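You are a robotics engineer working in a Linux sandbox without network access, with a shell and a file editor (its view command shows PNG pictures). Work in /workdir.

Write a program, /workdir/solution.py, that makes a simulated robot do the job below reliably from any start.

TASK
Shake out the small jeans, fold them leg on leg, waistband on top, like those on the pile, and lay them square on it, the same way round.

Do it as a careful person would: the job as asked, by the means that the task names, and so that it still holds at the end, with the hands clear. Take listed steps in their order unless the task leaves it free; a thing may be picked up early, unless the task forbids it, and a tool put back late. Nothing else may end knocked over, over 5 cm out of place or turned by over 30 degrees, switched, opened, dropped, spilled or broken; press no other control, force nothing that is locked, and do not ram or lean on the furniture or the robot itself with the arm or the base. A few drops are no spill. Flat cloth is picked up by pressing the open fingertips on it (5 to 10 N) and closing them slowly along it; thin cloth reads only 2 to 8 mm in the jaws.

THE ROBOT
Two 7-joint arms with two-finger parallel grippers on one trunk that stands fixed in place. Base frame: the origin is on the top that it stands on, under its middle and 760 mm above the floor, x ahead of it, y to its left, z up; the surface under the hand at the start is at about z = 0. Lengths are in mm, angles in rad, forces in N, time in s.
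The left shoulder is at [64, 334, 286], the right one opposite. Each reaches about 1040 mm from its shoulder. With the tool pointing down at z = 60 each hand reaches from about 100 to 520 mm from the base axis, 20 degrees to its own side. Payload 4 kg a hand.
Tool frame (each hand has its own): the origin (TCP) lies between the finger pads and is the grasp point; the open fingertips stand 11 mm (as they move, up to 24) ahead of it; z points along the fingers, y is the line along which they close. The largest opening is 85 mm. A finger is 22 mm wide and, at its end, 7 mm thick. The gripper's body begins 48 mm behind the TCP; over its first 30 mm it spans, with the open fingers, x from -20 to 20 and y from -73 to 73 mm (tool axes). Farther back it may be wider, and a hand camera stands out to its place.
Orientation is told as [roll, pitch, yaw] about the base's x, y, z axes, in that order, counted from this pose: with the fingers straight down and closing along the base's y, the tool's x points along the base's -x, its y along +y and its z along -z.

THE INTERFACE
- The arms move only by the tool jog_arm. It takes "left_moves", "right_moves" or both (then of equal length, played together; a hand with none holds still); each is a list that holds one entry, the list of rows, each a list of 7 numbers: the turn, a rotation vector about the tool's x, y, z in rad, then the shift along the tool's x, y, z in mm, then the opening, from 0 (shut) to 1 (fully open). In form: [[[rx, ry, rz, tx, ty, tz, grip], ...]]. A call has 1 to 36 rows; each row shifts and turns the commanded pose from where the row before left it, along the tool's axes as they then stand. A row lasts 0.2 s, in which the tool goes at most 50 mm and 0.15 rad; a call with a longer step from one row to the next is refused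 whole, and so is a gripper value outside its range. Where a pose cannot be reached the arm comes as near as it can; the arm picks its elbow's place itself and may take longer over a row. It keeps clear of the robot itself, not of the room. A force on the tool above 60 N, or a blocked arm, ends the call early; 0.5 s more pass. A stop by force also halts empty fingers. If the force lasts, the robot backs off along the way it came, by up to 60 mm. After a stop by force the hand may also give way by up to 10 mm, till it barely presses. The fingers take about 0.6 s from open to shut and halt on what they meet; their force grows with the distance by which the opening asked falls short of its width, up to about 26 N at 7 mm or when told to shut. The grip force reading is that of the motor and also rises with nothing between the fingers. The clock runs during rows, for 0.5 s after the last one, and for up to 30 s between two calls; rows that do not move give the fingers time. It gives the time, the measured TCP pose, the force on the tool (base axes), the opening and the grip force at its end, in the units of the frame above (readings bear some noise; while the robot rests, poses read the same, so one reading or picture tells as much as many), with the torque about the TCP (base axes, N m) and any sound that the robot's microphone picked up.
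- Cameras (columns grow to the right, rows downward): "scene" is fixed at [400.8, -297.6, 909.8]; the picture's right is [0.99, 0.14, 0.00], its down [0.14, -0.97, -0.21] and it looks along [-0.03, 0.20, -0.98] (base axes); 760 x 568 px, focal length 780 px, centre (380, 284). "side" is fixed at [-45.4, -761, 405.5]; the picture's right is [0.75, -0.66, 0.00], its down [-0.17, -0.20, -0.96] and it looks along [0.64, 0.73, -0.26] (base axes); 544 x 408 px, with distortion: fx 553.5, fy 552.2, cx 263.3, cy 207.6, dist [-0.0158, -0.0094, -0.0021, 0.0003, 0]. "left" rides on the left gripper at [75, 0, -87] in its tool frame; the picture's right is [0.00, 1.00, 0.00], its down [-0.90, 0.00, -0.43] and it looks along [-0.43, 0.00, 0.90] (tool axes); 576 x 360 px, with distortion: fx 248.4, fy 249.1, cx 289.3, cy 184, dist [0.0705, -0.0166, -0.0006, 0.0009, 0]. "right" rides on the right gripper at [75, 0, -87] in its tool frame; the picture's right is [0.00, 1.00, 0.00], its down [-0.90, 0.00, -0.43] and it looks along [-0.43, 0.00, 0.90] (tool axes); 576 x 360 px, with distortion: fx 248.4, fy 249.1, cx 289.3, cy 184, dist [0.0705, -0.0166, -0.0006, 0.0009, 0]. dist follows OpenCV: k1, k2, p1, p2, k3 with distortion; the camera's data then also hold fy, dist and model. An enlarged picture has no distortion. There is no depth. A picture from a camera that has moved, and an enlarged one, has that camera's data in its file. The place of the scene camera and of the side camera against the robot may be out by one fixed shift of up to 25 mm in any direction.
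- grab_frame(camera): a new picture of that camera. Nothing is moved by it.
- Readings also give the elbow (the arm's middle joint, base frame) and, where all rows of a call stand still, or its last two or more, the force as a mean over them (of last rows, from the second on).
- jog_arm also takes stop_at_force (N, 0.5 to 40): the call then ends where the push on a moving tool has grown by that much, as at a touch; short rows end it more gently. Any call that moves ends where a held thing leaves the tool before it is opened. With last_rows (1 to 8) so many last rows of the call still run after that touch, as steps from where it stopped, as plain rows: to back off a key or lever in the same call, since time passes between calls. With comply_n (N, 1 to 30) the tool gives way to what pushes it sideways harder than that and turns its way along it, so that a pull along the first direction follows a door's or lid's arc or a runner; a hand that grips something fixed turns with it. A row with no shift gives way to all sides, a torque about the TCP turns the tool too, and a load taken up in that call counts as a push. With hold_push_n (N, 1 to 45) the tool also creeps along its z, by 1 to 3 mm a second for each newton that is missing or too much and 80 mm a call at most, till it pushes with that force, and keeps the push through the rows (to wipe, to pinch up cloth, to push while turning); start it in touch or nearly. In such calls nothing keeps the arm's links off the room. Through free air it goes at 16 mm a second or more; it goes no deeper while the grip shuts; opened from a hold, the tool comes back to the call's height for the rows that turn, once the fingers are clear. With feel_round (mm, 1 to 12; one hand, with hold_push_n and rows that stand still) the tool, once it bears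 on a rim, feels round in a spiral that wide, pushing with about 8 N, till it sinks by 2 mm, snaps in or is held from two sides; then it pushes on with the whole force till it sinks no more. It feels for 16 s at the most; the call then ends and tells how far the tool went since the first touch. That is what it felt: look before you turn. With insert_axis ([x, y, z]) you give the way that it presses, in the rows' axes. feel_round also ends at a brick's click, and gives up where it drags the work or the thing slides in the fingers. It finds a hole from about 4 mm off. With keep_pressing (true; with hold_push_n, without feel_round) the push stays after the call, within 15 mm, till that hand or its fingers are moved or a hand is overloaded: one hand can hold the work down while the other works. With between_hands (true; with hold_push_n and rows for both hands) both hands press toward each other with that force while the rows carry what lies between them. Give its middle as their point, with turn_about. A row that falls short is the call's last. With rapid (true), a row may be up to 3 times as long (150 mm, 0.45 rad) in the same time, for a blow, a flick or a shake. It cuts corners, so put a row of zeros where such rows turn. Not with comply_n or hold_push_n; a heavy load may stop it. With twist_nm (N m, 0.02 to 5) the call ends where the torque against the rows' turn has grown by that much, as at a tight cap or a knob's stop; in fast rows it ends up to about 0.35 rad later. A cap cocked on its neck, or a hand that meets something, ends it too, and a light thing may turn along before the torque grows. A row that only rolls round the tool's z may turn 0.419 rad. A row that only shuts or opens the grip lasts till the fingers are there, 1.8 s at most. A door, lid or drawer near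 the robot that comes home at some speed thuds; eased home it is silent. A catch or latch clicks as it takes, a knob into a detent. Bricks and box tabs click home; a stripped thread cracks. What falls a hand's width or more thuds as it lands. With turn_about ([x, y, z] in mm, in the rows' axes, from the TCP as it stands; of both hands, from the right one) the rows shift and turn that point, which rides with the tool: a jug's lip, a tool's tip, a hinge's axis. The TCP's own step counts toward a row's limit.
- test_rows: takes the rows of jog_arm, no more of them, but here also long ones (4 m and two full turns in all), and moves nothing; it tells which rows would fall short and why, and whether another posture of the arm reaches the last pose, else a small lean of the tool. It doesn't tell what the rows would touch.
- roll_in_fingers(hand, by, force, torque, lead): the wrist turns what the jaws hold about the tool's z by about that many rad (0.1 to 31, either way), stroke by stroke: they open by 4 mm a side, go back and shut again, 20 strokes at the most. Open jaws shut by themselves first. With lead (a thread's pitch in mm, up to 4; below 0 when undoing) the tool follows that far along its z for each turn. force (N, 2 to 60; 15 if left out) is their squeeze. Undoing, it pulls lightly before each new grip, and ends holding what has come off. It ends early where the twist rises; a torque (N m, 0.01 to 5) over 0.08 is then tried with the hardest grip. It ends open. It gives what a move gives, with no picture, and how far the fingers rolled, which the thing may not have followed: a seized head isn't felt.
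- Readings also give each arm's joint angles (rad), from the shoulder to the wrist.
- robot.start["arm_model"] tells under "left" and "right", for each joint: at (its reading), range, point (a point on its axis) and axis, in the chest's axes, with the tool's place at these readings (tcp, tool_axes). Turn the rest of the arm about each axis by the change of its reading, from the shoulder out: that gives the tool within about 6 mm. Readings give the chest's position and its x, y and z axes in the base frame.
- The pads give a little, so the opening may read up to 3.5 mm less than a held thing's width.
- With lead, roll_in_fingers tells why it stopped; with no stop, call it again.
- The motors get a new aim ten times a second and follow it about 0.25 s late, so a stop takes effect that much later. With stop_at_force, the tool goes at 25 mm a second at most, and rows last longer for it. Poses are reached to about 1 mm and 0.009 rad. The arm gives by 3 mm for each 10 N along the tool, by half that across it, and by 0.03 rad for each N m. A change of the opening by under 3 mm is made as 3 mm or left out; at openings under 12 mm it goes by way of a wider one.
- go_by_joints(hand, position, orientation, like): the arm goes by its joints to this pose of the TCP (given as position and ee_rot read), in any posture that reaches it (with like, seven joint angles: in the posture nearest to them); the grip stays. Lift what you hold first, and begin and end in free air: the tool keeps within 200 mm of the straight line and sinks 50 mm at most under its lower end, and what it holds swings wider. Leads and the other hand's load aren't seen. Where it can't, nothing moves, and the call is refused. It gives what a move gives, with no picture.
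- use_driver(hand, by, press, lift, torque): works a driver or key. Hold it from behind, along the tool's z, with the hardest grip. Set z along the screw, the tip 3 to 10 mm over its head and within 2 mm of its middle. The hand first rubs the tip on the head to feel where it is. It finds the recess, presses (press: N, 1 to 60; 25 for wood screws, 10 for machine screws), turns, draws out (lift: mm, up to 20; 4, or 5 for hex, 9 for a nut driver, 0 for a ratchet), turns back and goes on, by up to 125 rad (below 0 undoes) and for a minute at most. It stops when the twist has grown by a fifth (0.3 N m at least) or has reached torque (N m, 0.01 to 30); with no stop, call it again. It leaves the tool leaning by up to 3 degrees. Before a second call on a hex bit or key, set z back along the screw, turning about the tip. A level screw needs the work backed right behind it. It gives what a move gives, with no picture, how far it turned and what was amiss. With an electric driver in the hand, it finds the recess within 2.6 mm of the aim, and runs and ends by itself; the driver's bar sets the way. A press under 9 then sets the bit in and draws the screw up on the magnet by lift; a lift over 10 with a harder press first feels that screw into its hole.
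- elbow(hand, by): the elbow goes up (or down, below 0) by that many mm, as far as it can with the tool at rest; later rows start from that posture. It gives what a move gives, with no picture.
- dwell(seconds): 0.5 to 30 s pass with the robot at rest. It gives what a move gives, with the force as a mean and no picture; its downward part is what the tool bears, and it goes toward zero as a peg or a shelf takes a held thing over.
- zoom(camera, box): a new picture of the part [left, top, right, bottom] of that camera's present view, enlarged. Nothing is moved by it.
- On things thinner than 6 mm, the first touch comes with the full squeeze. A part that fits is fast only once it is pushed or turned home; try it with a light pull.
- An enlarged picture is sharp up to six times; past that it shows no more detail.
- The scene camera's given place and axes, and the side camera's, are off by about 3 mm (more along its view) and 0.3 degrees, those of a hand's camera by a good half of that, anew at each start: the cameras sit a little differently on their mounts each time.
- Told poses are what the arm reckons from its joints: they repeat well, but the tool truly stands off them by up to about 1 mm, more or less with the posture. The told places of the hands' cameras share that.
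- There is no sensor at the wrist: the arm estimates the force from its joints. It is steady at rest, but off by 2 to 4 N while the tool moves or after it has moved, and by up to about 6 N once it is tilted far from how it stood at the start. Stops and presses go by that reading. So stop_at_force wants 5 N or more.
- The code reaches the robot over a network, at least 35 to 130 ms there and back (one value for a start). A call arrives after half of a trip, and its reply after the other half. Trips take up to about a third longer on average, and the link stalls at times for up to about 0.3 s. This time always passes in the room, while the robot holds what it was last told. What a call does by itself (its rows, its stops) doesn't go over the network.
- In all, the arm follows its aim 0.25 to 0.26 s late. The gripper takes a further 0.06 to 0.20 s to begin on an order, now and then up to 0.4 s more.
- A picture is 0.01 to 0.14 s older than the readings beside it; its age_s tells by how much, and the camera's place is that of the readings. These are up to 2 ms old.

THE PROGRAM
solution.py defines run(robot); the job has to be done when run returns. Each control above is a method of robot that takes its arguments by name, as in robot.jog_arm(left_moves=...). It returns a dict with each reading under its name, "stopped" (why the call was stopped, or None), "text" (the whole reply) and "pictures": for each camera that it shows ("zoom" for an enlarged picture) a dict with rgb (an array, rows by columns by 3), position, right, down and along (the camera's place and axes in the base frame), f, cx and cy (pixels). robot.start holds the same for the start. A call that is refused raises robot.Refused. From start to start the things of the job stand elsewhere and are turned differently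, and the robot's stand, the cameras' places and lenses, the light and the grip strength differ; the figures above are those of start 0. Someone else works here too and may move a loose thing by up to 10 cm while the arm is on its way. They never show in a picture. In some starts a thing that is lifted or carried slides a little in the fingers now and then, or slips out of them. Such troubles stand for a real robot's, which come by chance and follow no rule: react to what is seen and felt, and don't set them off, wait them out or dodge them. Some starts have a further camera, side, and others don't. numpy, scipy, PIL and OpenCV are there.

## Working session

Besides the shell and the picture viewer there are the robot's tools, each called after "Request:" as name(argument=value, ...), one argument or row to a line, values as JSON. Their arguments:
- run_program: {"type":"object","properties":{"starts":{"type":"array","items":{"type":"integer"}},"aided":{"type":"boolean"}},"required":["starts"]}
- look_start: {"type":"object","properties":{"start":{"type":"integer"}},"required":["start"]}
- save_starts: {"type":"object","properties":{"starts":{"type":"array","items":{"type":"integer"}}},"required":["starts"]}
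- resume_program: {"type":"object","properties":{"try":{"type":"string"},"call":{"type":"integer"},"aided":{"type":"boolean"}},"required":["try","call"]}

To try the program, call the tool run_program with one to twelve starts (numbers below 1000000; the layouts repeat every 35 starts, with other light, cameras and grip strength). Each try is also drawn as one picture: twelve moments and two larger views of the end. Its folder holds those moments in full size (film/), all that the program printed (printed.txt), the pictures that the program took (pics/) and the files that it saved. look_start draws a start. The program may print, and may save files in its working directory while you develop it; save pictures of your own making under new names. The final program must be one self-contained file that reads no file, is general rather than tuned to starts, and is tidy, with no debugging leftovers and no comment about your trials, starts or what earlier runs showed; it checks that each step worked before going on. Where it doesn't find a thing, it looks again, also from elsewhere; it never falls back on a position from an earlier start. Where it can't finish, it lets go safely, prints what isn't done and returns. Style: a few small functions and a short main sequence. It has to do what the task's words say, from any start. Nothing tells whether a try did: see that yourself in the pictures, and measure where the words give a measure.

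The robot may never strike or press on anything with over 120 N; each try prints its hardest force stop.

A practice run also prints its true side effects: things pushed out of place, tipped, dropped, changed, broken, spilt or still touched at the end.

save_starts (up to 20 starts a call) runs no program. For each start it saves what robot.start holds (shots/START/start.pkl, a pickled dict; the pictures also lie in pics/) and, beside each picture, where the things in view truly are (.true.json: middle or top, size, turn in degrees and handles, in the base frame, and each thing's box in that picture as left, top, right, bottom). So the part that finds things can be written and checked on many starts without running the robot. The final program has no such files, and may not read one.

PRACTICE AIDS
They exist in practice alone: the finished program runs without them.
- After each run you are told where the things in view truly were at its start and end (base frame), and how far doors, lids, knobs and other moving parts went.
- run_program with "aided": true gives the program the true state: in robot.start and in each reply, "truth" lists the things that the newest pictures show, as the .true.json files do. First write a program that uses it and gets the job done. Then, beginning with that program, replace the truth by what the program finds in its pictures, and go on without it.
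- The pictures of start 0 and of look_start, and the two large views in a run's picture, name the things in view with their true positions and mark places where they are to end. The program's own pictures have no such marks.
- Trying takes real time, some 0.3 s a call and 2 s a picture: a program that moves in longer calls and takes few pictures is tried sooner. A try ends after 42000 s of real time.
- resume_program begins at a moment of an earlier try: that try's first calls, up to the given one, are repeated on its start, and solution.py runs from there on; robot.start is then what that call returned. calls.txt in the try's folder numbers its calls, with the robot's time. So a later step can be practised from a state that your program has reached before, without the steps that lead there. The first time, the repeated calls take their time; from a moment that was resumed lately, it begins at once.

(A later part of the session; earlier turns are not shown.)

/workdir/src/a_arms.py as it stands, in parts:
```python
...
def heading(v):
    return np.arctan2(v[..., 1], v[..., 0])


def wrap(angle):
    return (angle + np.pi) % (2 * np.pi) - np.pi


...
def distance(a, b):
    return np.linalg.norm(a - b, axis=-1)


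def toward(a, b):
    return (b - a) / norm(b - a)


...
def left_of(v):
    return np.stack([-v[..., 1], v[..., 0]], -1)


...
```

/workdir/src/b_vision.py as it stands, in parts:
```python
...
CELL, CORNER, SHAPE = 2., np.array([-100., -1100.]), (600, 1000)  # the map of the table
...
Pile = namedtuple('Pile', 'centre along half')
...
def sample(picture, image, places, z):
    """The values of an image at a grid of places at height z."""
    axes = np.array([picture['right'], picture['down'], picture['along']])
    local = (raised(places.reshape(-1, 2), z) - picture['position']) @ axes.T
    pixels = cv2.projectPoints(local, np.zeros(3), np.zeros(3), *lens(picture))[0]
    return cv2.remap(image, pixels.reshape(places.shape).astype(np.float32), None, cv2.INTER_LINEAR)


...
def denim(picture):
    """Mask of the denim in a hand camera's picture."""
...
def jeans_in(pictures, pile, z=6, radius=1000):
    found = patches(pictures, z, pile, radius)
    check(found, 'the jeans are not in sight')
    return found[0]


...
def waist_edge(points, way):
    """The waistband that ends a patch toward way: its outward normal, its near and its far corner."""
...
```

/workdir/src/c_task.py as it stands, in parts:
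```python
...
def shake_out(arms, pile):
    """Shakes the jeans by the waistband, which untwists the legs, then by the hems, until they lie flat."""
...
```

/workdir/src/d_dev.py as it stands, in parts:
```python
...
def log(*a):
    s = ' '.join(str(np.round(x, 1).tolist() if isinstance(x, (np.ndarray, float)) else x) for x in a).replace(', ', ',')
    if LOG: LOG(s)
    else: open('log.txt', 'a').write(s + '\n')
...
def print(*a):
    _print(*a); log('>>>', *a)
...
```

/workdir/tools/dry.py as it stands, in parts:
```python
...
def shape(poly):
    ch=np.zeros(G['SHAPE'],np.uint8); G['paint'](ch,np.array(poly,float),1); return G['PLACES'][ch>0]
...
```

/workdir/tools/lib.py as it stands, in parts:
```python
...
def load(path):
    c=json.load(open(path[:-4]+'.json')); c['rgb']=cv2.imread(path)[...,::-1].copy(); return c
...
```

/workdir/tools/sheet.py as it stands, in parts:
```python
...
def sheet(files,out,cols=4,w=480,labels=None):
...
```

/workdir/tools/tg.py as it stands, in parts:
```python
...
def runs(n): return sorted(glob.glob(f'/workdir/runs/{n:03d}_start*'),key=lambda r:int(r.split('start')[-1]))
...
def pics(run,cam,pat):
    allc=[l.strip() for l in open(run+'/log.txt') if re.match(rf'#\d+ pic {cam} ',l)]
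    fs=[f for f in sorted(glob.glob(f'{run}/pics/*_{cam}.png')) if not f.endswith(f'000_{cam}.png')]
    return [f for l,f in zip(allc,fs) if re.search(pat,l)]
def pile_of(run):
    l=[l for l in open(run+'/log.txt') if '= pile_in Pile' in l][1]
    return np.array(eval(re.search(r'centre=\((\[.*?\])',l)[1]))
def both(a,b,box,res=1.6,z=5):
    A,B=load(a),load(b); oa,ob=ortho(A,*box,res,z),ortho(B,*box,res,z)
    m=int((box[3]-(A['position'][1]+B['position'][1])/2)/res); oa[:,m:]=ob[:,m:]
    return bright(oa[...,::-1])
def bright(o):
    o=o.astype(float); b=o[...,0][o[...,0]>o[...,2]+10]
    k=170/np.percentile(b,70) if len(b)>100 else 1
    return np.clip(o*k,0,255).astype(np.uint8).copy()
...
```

View /workdir/viz/a.png

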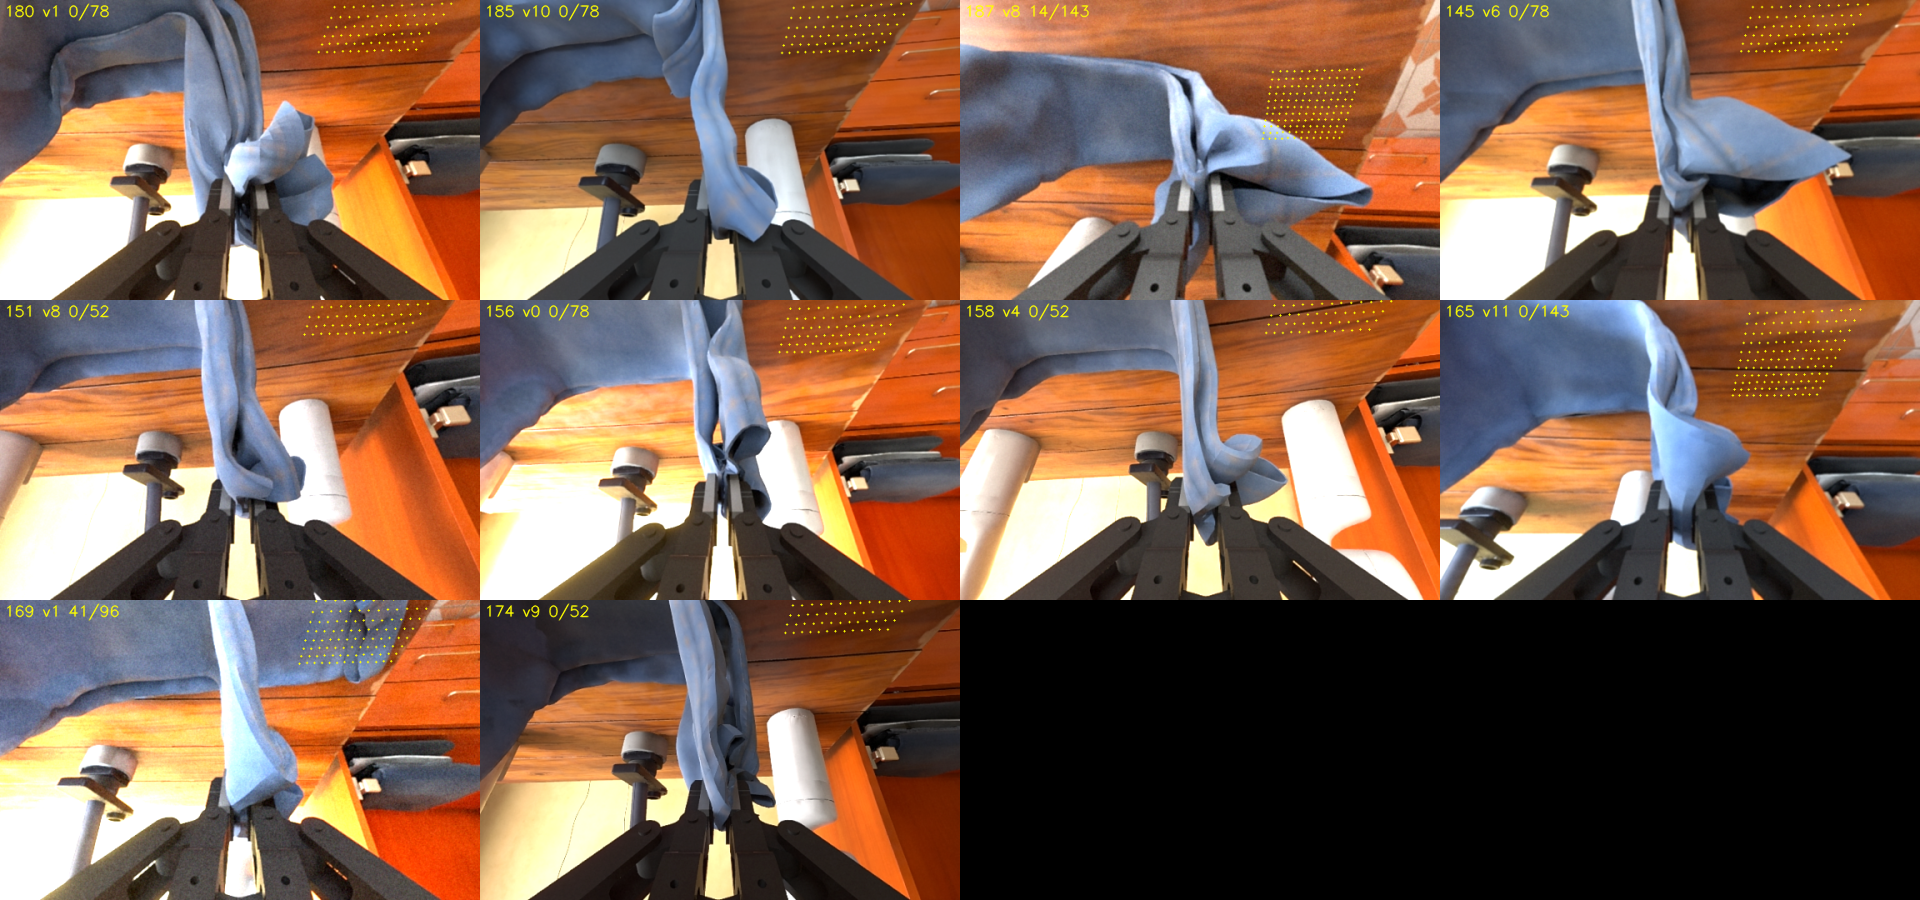

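```bash
cd /workdir; cat > /tmp/s22.py <<'E'
import sys; sys.path.insert(0,'/workdir/tools')
from tg import *
G={'__name__':'s'}; exec(open('/workdir/src/a_arms.py').read()+open('/workdir/src/b_vision.py').read(),G); globals().update({k:v for k,v in G.items() if k not in('__name__','grid_')})
ims=[];lab=[];data=[]
for N in (12,13,14,15):
  for r in runs(N):
    try: c=pile_of(r)
    except: continue
    pile=Pile(c,X,np.array([132,99.5]))
    for k,(a,b) in enumerate(zip(pics(r,'left','find_waist.*scan'),pics(r,'right','find_waist.*scan'))):
        A,B=load(a),load(b)
        try: pts=jeans_in([A,B],pile); normal,near,far=waist_edge(pts,Y)
        except Trouble: continue
        w=distance(near,far)
        if not 195<w<300: continue
        data.append((r.split('start')[-1]+f'.{k}',a,pts.astype(np.float32),normal,near,far))
pickle.dump(data,open('/tmp/waists.pkl','wb')); print(len(data))
for nm,a,pts,normal,near,far in data:
    ac=toward(near,far); inw=-left_of(ac)*np.sign(left_of(ac)@normal)
    pl=(near+far)/2+np.arange(-30.,130)[:,None,None]*inw+np.arange(-160.,160)[:,None]*ac
    A=load(a); im=bright(sample(A,A['rgb'],pl,8)[...,::-1]); ims.append(im); lab.append(f'{nm} {distance(near,far):.0f}')
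sheet(ims,'/workdir/viz/a.png',6,320,lab)
E
python3 /tmp/s22.py
```

```text
54
```

View /workdir/viz/a.png

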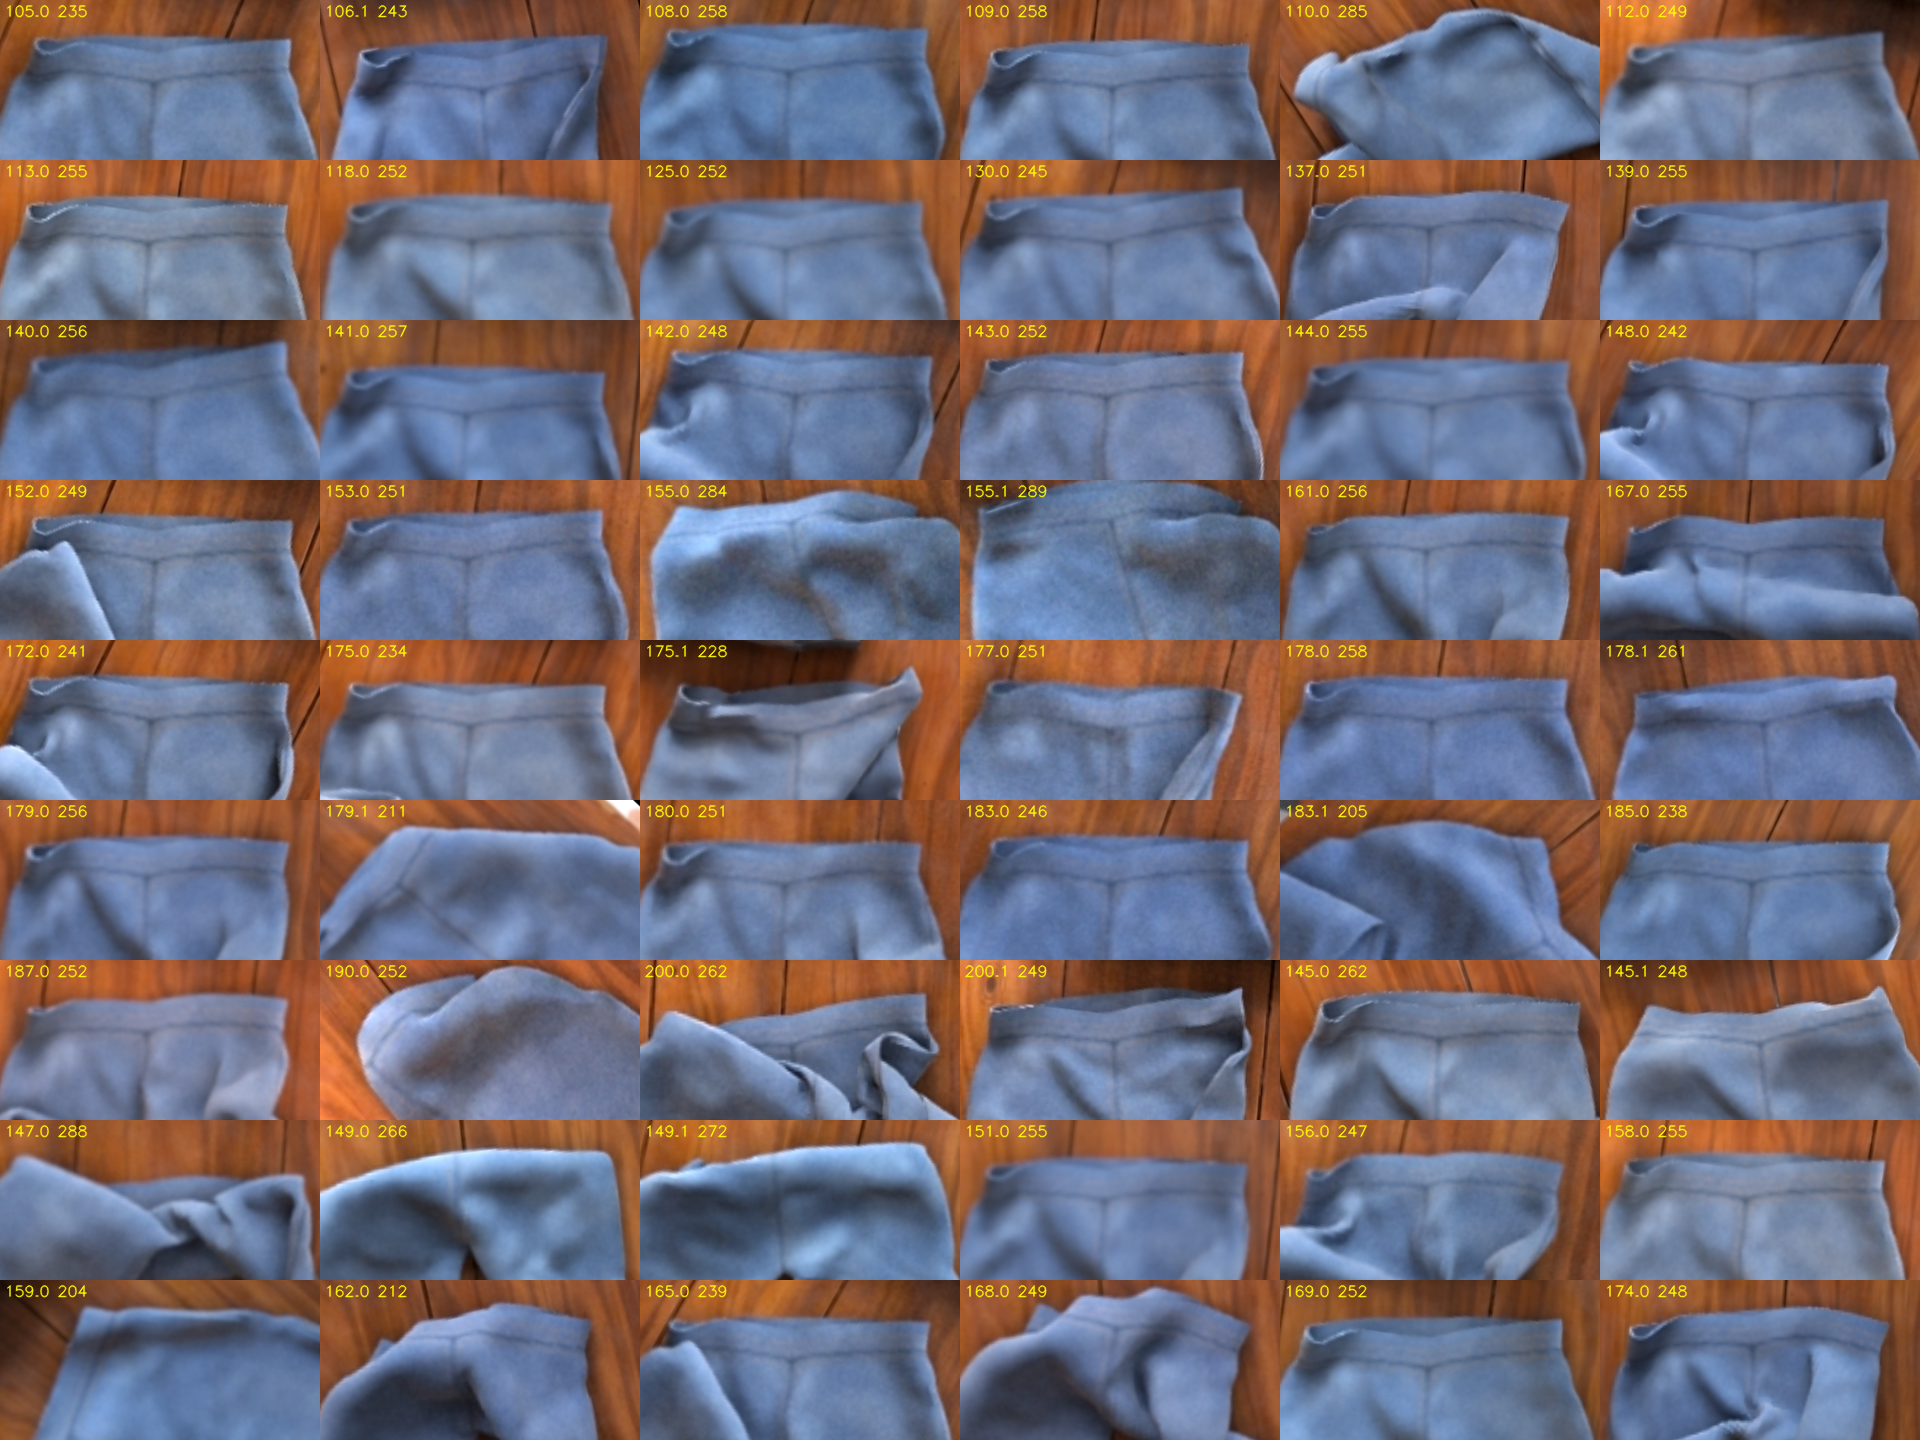

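```bash
cd /workdir; cat > /tmp/s23.py <<'E'
import sys; sys.path.insert(0,'/workdir/tools')
from tg import *
G={'__name__':'s'}; exec(open('/workdir/src/a_arms.py').read()+open('/workdir/src/b_vision.py').read(),G); globals().update({k:v for k,v in G.items() if k not in('__name__','grid_')})
bad='110.0 155.0 155.1 179.1 183.1 190.0 200.0 147.0 149.0 149.1 159.0 162.0 168.0'.split()
for nm,a,pts,normal,near,far in sorted(pickle.load(open('/tmp/waists.pkl','rb')),key=lambda d:d[0] in bad):
    ac=toward(near,far); inw=-left_of(ac)*np.sign(left_of(ac)@normal); mid=(near+far)/2
    A=load(a); rgb=A['rgb'].astype(np.float32)
    pl=mid+np.arange(22.,70)[:,None,None]*inw+np.arange(-96.,96)[:,None]*ac
    light=np.log(sample(A,rgb[...,2],pl,8)+5).reshape(48,6,32).mean(2)
    c=(light[:-10]+light[10:]-2*light[5:-5]).max(0)
    al,dp=(pts-mid)@ac,(pts-mid)@inw
    prof=np.array([dp[np.abs(al-s)<5].min() for s in np.arange(-90,91,15)])
    print(nm,'BAD' if nm in bad else '   ',round(distance(near,far)),np.round(c,2),'med %.2f'%np.median(c),'out %.0f in %.0f'%(-prof.min(),prof.max()), 'ang %.0f'%np.degrees(wrap(heading(-inw)-heading(normal))))
E
python3 /tmp/s23.py
```

```text
105.0     235 [0.19 0.14 0.15 0.13 0.2  0.19] med 0.17 out -3 in 7 ang -0
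106.1     243 [0.15 0.14 0.15 0.07 0.11 0.12] med 0.13 out 3 in 9 ang -1
108.0     258 [0.13 0.1  0.14 0.13 0.17 0.16] med 0.14 out 9 in -4 ang -1
109.0     258 [0.19 0.17 0.19 0.14 0.24 0.2 ] med 0.19 out -0 in 8 ang -2
112.0     249 [0.15 0.13 0.17 0.14 0.16 0.12] med 0.14 out 1 in 7 ang -1
113.0     255 [0.19 0.2  0.25 0.2  0.26 0.22] med 0.21 out -1 in 6 ang 0
118.0     252 [0.15 0.15 0.15 0.17 0.17 0.15] med 0.15 out -2 in 6 ang 0
125.0     252 [0.1  0.09 0.13 0.1  0.13 0.09] med 0.10 out 0 in 10 ang -2
130.0     245 [0.15 0.14 0.16 0.11 0.12 0.12] med 0.13 out 10 in 5 ang -3
137.0     251 [0.2  0.19 0.19 0.15 0.25 0.14] med 0.19 out 4 in 5 ang -2
139.0     255 [0.18 0.14 0.15 0.12 0.16 0.12] med 0.14 out -3 in 11 ang -1
140.0     256 [0.14 0.09 0.12 0.07 0.09 0.08] med 0.09 out 7 in 3 ang -0
141.0     257 [0.11 0.08 0.15 0.11 0.14 0.13] med 0.12 out -3 in 9 ang -1
142.0     248 [0.18 0.1  0.09 0.14 0.2  0.19] med 0.16 out 3 in 4 ang 1
143.0     252 [0.17 0.13 0.2  0.13 0.2  0.18] med 0.17 out 3 in 4 ang -2
144.0     255 [0.12 0.12 0.14 0.1  0.13 0.13] med 0.12 out 1 in 7 ang -1
148.0     242 [0.17 0.1  0.14 0.16 0.2  0.19] med 0.16 out 2 in 11 ang 2
152.0     249 [0.21 0.16 0.13 0.15 0.22 0.21] med 0.18 out -2 in 6 ang 0
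153.0     251 [0.14 0.13 0.17 0.11 0.15 0.11] med 0.14 out 3 in 3 ang -2
161.0     256 [0.16 0.15 0.19 0.14 0.22 0.17] med 0.17 out 4 in 5 ang -2
167.0     255 [0.18 0.14 0.17 0.16 0.25 0.21] med 0.17 out 3 in 12 ang 0
172.0     241 [0.17 0.11 0.16 0.17 0.23 0.23] med 0.17 out 2 in 8 ang 0
175.0     234 [0.16 0.12 0.16 0.14 0.2  0.17] med 0.16 out -5 in 14 ang -0
175.1     228 [0.52 0.53 0.46 0.38 0.1  0.11] med 0.42 out -8 in 19 ang -1
177.0     251 [0.1  0.13 0.19 0.1  0.11 0.19] med 0.12 out -9 in 19 ang -3
178.0     258 [0.16 0.16 0.16 0.12 0.16 0.14] med 0.16 out 5 in 6 ang -0
178.1     261 [0.31 0.22 0.2  0.11 0.11 0.17] med 0.19 out -1 in 14 ang -1
179.0     256 [0.12 0.11 0.15 0.13 0.18 0.15] med 0.14 out 3 in 5 ang -1
180.0     251 [0.14 0.12 0.17 0.15 0.18 0.13] med 0.15 out 5 in 11 ang -2
183.0     246 [0.16 0.12 0.15 0.12 0.16 0.15] med 0.15 out 2 in 5 ang -1
185.0     238 [0.17 0.14 0.16 0.15 0.2  0.2 ] med 0.17 out -3 in 10 ang -0
187.0     252 [0.15 0.12 0.14 0.13 0.17 0.14] med 0.14 out 4 in 11 ang -2
200.1     249 [0.19 0.18 0.21 0.15 0.21 0.64] med 0.20 out 4 in 7 ang -2
145.0     262 [0.27 0.23 0.16 0.19 0.23 0.24] med 0.23 out 2 in 4 ang -1
145.1     248 [0.12 0.16 0.15 0.04 0.1  0.12] med 0.12 out 6 in 18 ang -2
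151.0     255 [0.11 0.11 0.13 0.11 0.15 0.11] med 0.11 out 1 in 8 ang -1
156.0     247 [0.13 0.12 0.12 0.15 0.15 0.1 ] med 0.13 out 6 in 1 ang -1
158.0     255 [0.16 0.15 0.2  0.16 0.21 0.17] med 0.17 out 1 in 4 ang 1
165.0     239 [0.17 0.11 0.15 0.16 0.18 0.17] med 0.16 out -3 in 8 ang -0
169.0     252 [0.16 0.14 0.21 0.14 0.16 0.17] med 0.16 out -4 in 9 ang -3
174.0     248 [0.2  0.23 0.2  0.14 0.29 0.14] med 0.20 out 7 in 0 ang -3
110.0 BAD 285 [0.11 0.48 0.08 0.   0.06 0.06] med 0.07 out 28 in 15 ang -7
155.0 BAD 284 [0.09 0.07 0.05 0.15 0.16 0.12] med 0.11 out 23 in -4 ang -4
155.1 BAD 289 [0.11 0.05 0.05 0.18 0.13 0.08] med 0.10 out 36 in -20 ang -7
179.1 BAD 211 [0.03 0.03 0.07 0.05 0.04 0.03] med 0.04 out 14 in -2 ang 2
183.1 BAD 205 [0.04 0.06 0.05 0.05 0.01 0.06] med 0.05 out 18 in 1 ang 11
190.0 BAD 252 [0.03 0.02 0.04 0.08 0.04 0.05] med 0.04 out 29 in -10 ang -8
200.0 BAD 262 [0.76 0.14 0.19 0.11 0.15 0.27] med 0.17 out -0 in 27 ang -1
147.0 BAD 288 [0.03 0.73 0.56 0.31 0.22 0.19] med 0.27 out -8 in 27 ang -1
149.0 BAD 266 [0.16 0.2  0.13 0.24 0.17 0.08] med 0.17 out 20 in -8 ang 6
149.1 BAD 272 [0.19 0.14 0.17 0.22 0.12 0.4 ] med 0.18 out 23 in -13 ang 4
159.0 BAD 204 [0.19 0.19 0.22 0.21 0.04 0.  ] med 0.19 out 9 in 23 ang 0
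162.0 BAD 212 [0.22 0.14 0.06 0.11 0.15 0.09] med 0.13 out 13 in -2 ang 1
168.0 BAD 249 [0.13 0.05 0.03 0.07 0.08 0.04] med 0.06 out 35 in -6 ang -4
```

```bash
cd /workdir; cat > /tmp/s24.py <<'E'
import sys; sys.path.insert(0,'/workdir/tools')
from tg import *
G={'__name__':'s'}; exec(open('/workdir/src/a_arms.py').read()+open('/workdir/src/b_vision.py').read(),G); globals().update({k:v for k,v in G.items() if k not in('__name__','grid_')})
data=[]
for N in (13,14,15):
  for r in runs(N):
    c=pile_of(r); pile=Pile(c,X,np.array([132,99.5]))
    pat=' shake_out.scan' if N>13 else 'find_fold.*scan'
    for k,(a,b) in enumerate(zip(pics(r,'left',pat),pics(r,'right',pat))):
        try: pts=jeans_in([load(a),load(b)],pile)
        except Trouble: continue
        data.append((r.split('start')[-1]+f'.{k}',c,both(a,b,(50,750,c[1]-960,c[1]+20),2.),pts))
pickle.dump(data,open('/tmp/flats.pkl','wb')); print(len(data))
E
python3 /tmp/s24.py; cat > /tmp/s25.py <<'E'
import sys; sys.path.insert(0,'/workdir/tools')
from tg import *
G={'__name__':'s'}; exec(open('/workdir/src/a_arms.py').read()+open('/workdir/src/b_vision.py').read(),G); globals().update({k:v for k,v in G.items() if k not in('__name__','grid_')})
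ims=[];lab=[]
for nm,c,im,pts in pickle.load(open('/tmp/flats.pkl','rb')):
    normal,near,far=waist_edge(pts,Y); ac=toward(near,far); inw=-left_of(ac); mid=(near+far)/2
    al,dp=(pts-mid)@ac,(pts-mid)@inw
    prof=np.array([dp[np.abs(al-s)<5].min() if (np.abs(al-s)<5).any() else 99 for s in np.arange(-90,91,15)])
    W=np.array([(np.abs(dp-s)<10).sum()*CELL**2/20 for s in (30,100,160,240,310,380,460,540,620,670)])
    print(nm,'w %.0f out %.0f in %.0f'%(distance(near,far),-prof.min(),prof.max()),'normal %.0f corners %.1f len %.0f'%(np.degrees(heading(normal)),np.degrees(heading(-inw)),dp.max()),W.round().astype(int))
    P=lambda p:(int((c[1]+20-p[1])/2),int((750-p[0])/2))
    for p in (near,far): cv2.circle(im,P(p),2,(0,255,255),-1)
    cv2.line(im,P(mid),P(mid+700*inw),(0,255,255),1); ims.append(im[40:310,50:]); lab.append(nm)
sheet(ims,'/workdir/viz/a.png',5,384,lab)
E
python3 /tmp/s25.py
```

```text
32
140.0 w 261 out 8 in 2 normal 86 corners 84.3 len 734 [265 304 324 343 319 286 260 246 236 174]
141.0 w 262 out -5 in 10 normal 78 corners 79.5 len 746 [279 330 353 350 324 291 266 258 242 185]
141.1 w 263 out -2 in 9 normal 78 corners 78.6 len 743 [282 330 356 352 323 292 268 259 235 184]
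142.0 w 262 out 1 in 8 normal 90 corners 89.6 len 728 [275 327 360 344 311 284 259 251 215 204]
143.0 w 257 out -2 in 12 normal 84 corners 84.2 len 719 [272 326 354 342 311 286 261 248 223 186]
144.0 w 267 out -3 in 12 normal 80 corners 81.0 len 747 [277 331 357 355 328 290 273 254 231 166]
153.0 w 256 out 1 in 6 normal 88 corners 86.9 len 720 [271 326 356 349 306 287 262 246 212 187]
161.0 w 265 out 5 in 9 normal 84 corners 83.9 len 722 [273 316 339 342 311 286 260 245 234 238]
167.0 w 263 out -2 in 13 normal 82 corners 81.7 len 743 [281 331 363 356 316 280 267 258 216 184]
172.0 w 264 out -3 in 12 normal 82 corners 82.2 len 718 [274 327 358 336 310 284 261 247 189 132]
175.0 w 231 out -6 in 18 normal 102 corners 101.5 len 720 [245 265 292 315 284 271 251 213 119 117]
177.0 w 242 out -2 in 18 normal 90 corners 89.5 len 666 [255 323 342 271 269 270 251 236 174  15]
178.0 w 261 out -1 in 14 normal 78 corners 77.1 len 650 [271 326 354 333 243 229 273 289  95   0]
178.1 w 201 out 13 in 1 normal 78 corners 75.0 len 725 [224 281 318 321 309 283 264 252 165 116]
179.0 w 204 out 12 in -1 normal 40 corners 41.8 len 615 [299 436 451 434 409 305 181 133   3   0]
180.0 w 252 out 6 in 10 normal 84 corners 83.2 len 717 [278 328 364 355 312 272 271 261 237 165]
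183.0 w 205 out 18 in 1 normal 130 corners 140.6 len 484 [295 381 421 443 363 160  83   0   0   0]
185.0 w 254 out -5 in 14 normal 88 corners 88.6 len 721 [269 329 361 351 305 274 231 249 198 151]
187.0 w 257 out -2 in 7 normal 76 corners 75.1 len 693 [260 312 336 348 315 284 272 249 210  62]
200.0 w 247 out 2 in 8 normal 96 corners 94.6 len 693 [254 283 288 258 245 239 229 226 216 166]
200.1 w 245 out 1 in 11 normal 86 corners 84.8 len 698 [256 267 273 265 255 241 227 231 222 112]
145.0 w 248 out 7 in 16 normal 82 corners 80.2 len 732 [281 338 362 356 321 294 293 273 120 118]
145.1 w 241 out 12 in 2 normal 82 corners 85.7 len 728 [271 341 369 356 309 285 267 255 220 201]
149.0 w 274 out 23 in -13 normal 98 corners 102.2 len 615 [318 355 319 284 294 271 259 237   7   0]
149.1 w 247 out 7 in -4 normal 100 corners 99.3 len 675 [264 324 355 317 311 290 262 244 203  42]
151.0 w 260 out -4 in 16 normal 80 corners 80.2 len 744 [268 327 359 354 322 288 263 254 229 217]
156.0 w 269 out 2 in 13 normal 82 corners 81.9 len 739 [279 325 360 334 314 282 265 250 217 160]
158.0 w 258 out -1 in 14 normal 80 corners 80.2 len 732 [273 330 360 347 320 287 263 250 232 232]
162.0 w 238 out 7 in 6 normal 82 corners 82.8 len 727 [275 327 357 340 301 270 261 242 227 213]
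165.0 w 257 out 5 in 4 normal 84 corners 81.9 len 719 [262 290 293 308 297 281 264 248 232 237]
169.0 w 239 out 11 in 1 normal 94 corners 96.2 len 689 [251 330 362 308 281 284 257 244 223  81]
174.0 w 264 out -6 in 21 normal 82 corners 83.0 len 709 [272 327 362 353 315 271 265 235 213 172]
```

View /workdir/viz/a.png

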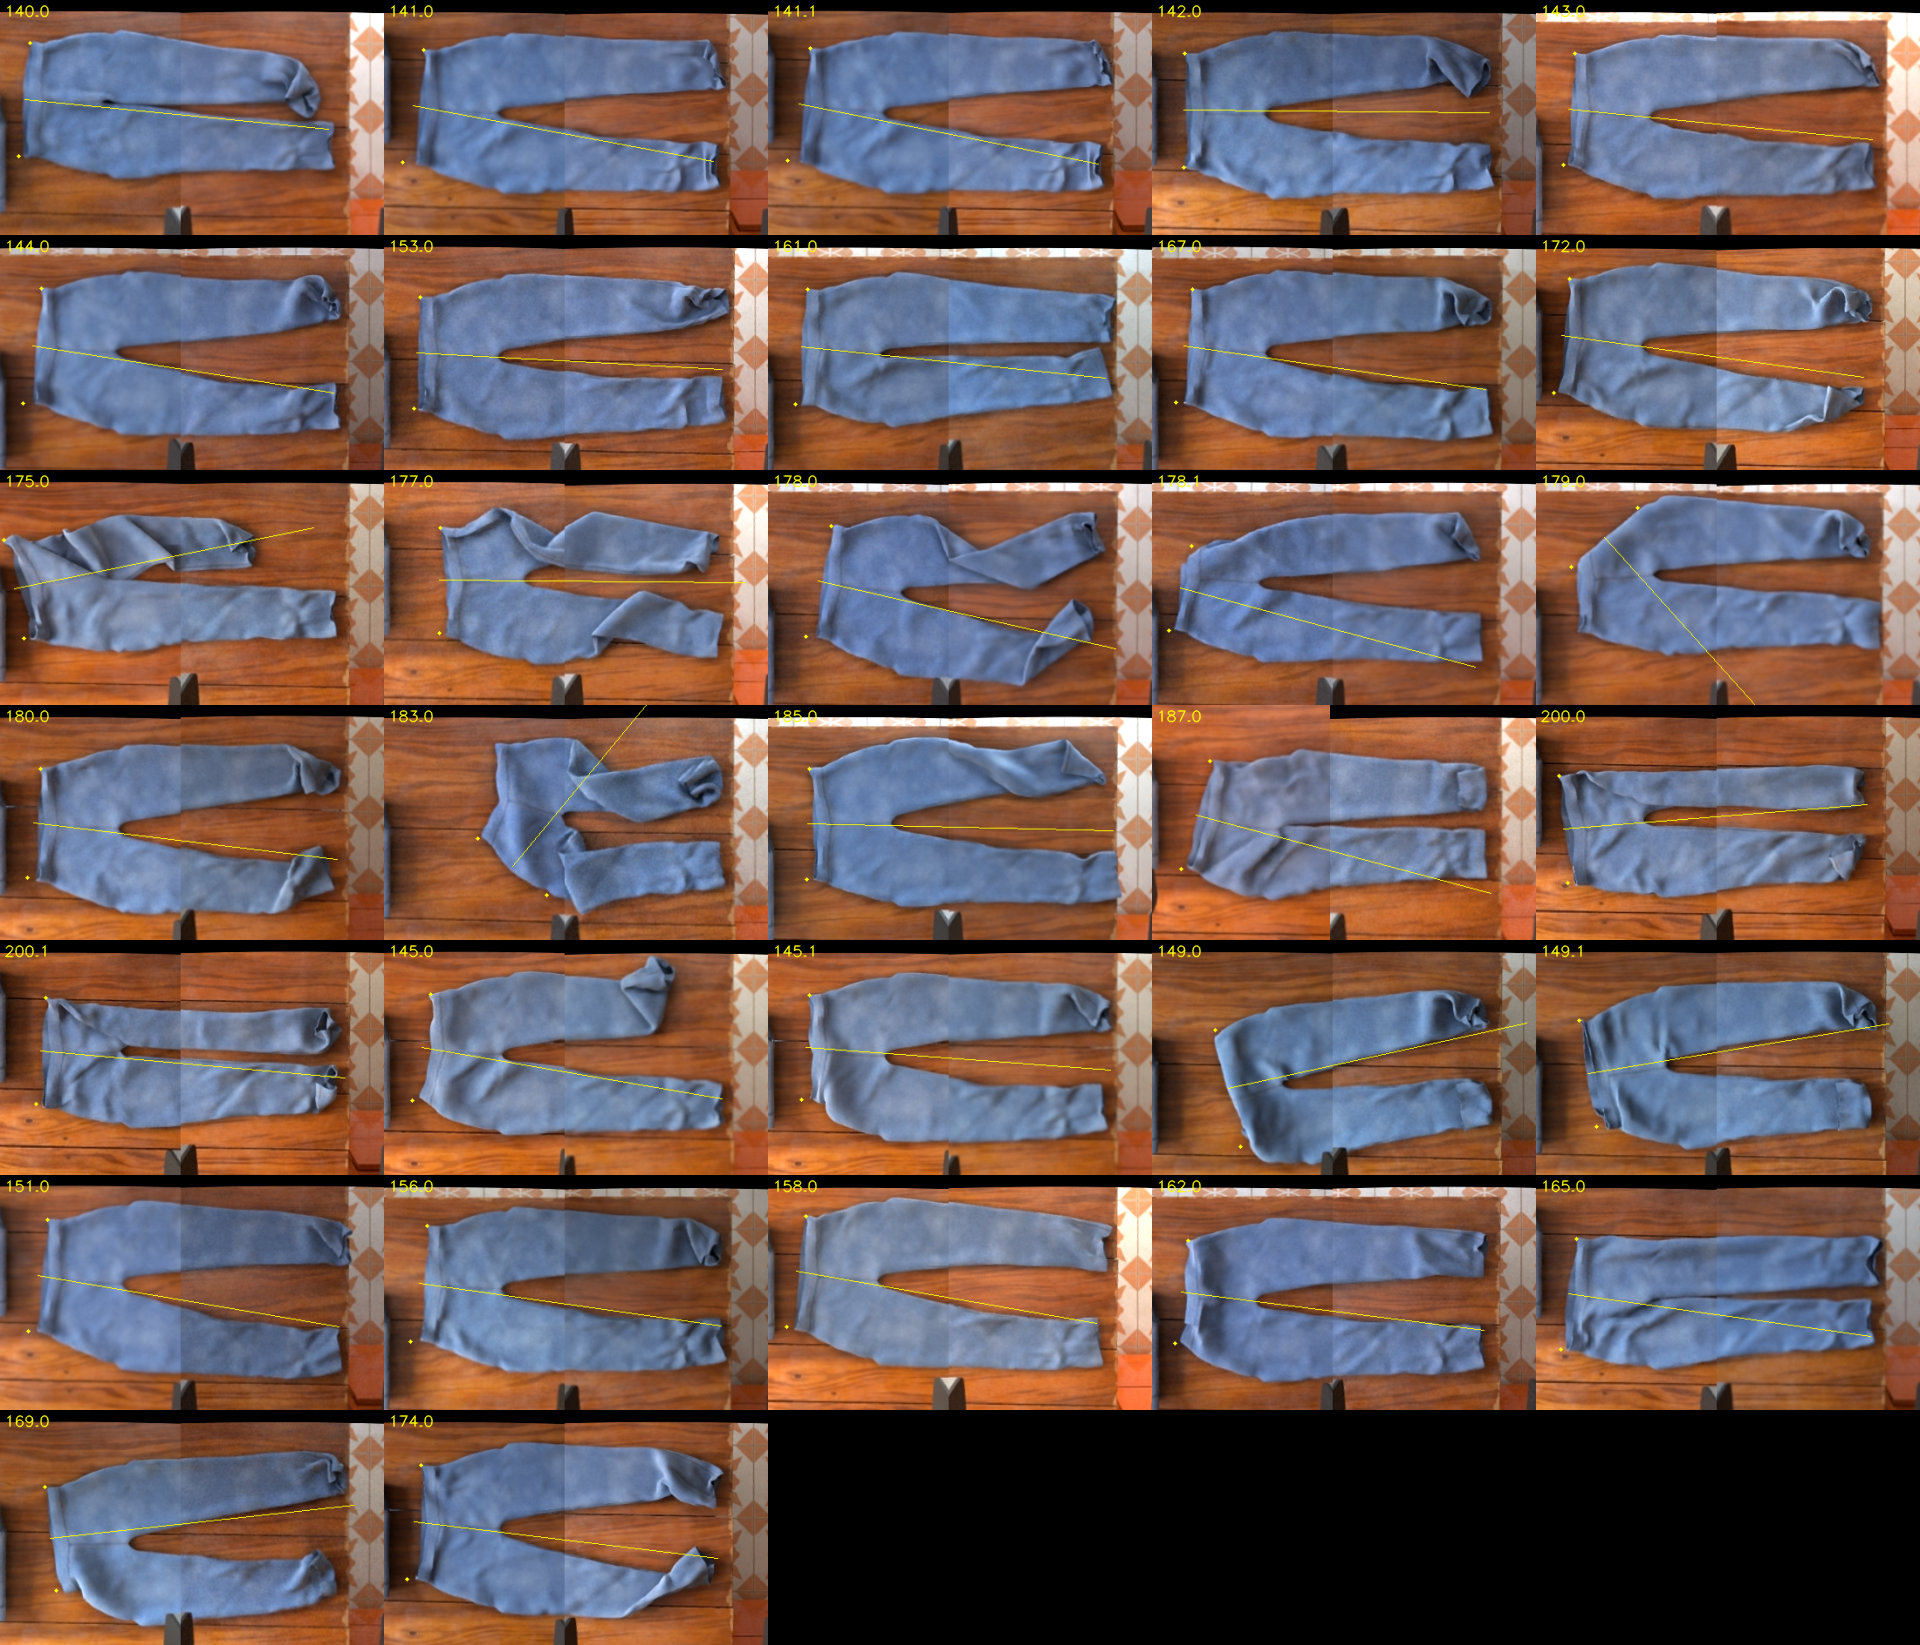

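```bash
cd /workdir; cat > /tmp/s26.py <<'E'
import sys; sys.path.insert(0,'/workdir/tools')
from tg import *
G={'__name__':'s'}; exec(open('/workdir/src/a_arms.py').read()+open('/workdir/src/b_vision.py').read(),G); globals().update({k:v for k,v in G.items() if k not in('__name__','grid_')})
ims=[]
for r in ('runs/015_start151','runs/015_start158'):
    c=pile_of(r); pile=Pile(c,X,np.array([132,99.5]))
    a,b=pics(r,'left',' shake_out.scan')[0],pics(r,'right',' shake_out.scan')[0]
    row=[]
    for f in (a,b):
        p=load(f); im=cv2.imread(f); m=denim(p)
        cv2.drawContours(im,cv2.findContours(m,cv2.RETR_EXTERNAL,cv2.CHAIN_APPROX_NONE)[0],-1,(0,255,255),1); row.append(im)
    o=both(a,b,(50,750,c[1]-960,c[1]+20),2.)
    for f,col in ((a,(0,255,255)),(b,(0,255,0))):
        pts=jeans_in([load(f)],pile); m=np.zeros(o.shape[:2],np.uint8)
        u,v=((c[1]+20-pts[:,1])/2).astype(int),((750-pts[:,0])/2).astype(int); ok=(u>=0)&(u<490)&(v>=0)&(v<350); m[v[ok],u[ok]]=1
        cv2.drawContours(o,cv2.findContours(m,cv2.RETR_EXTERNAL,cv2.CHAIN_APPROX_NONE)[0],-1,col,1)
    row.append(np.pad(o,((0,10),(0,0),(0,0)))); ims.append(np.hstack(row))
cv2.imwrite('/workdir/viz/a.png',np.vstack(ims))
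E
python3 /tmp/s26.py
```

```text
(no output)
```

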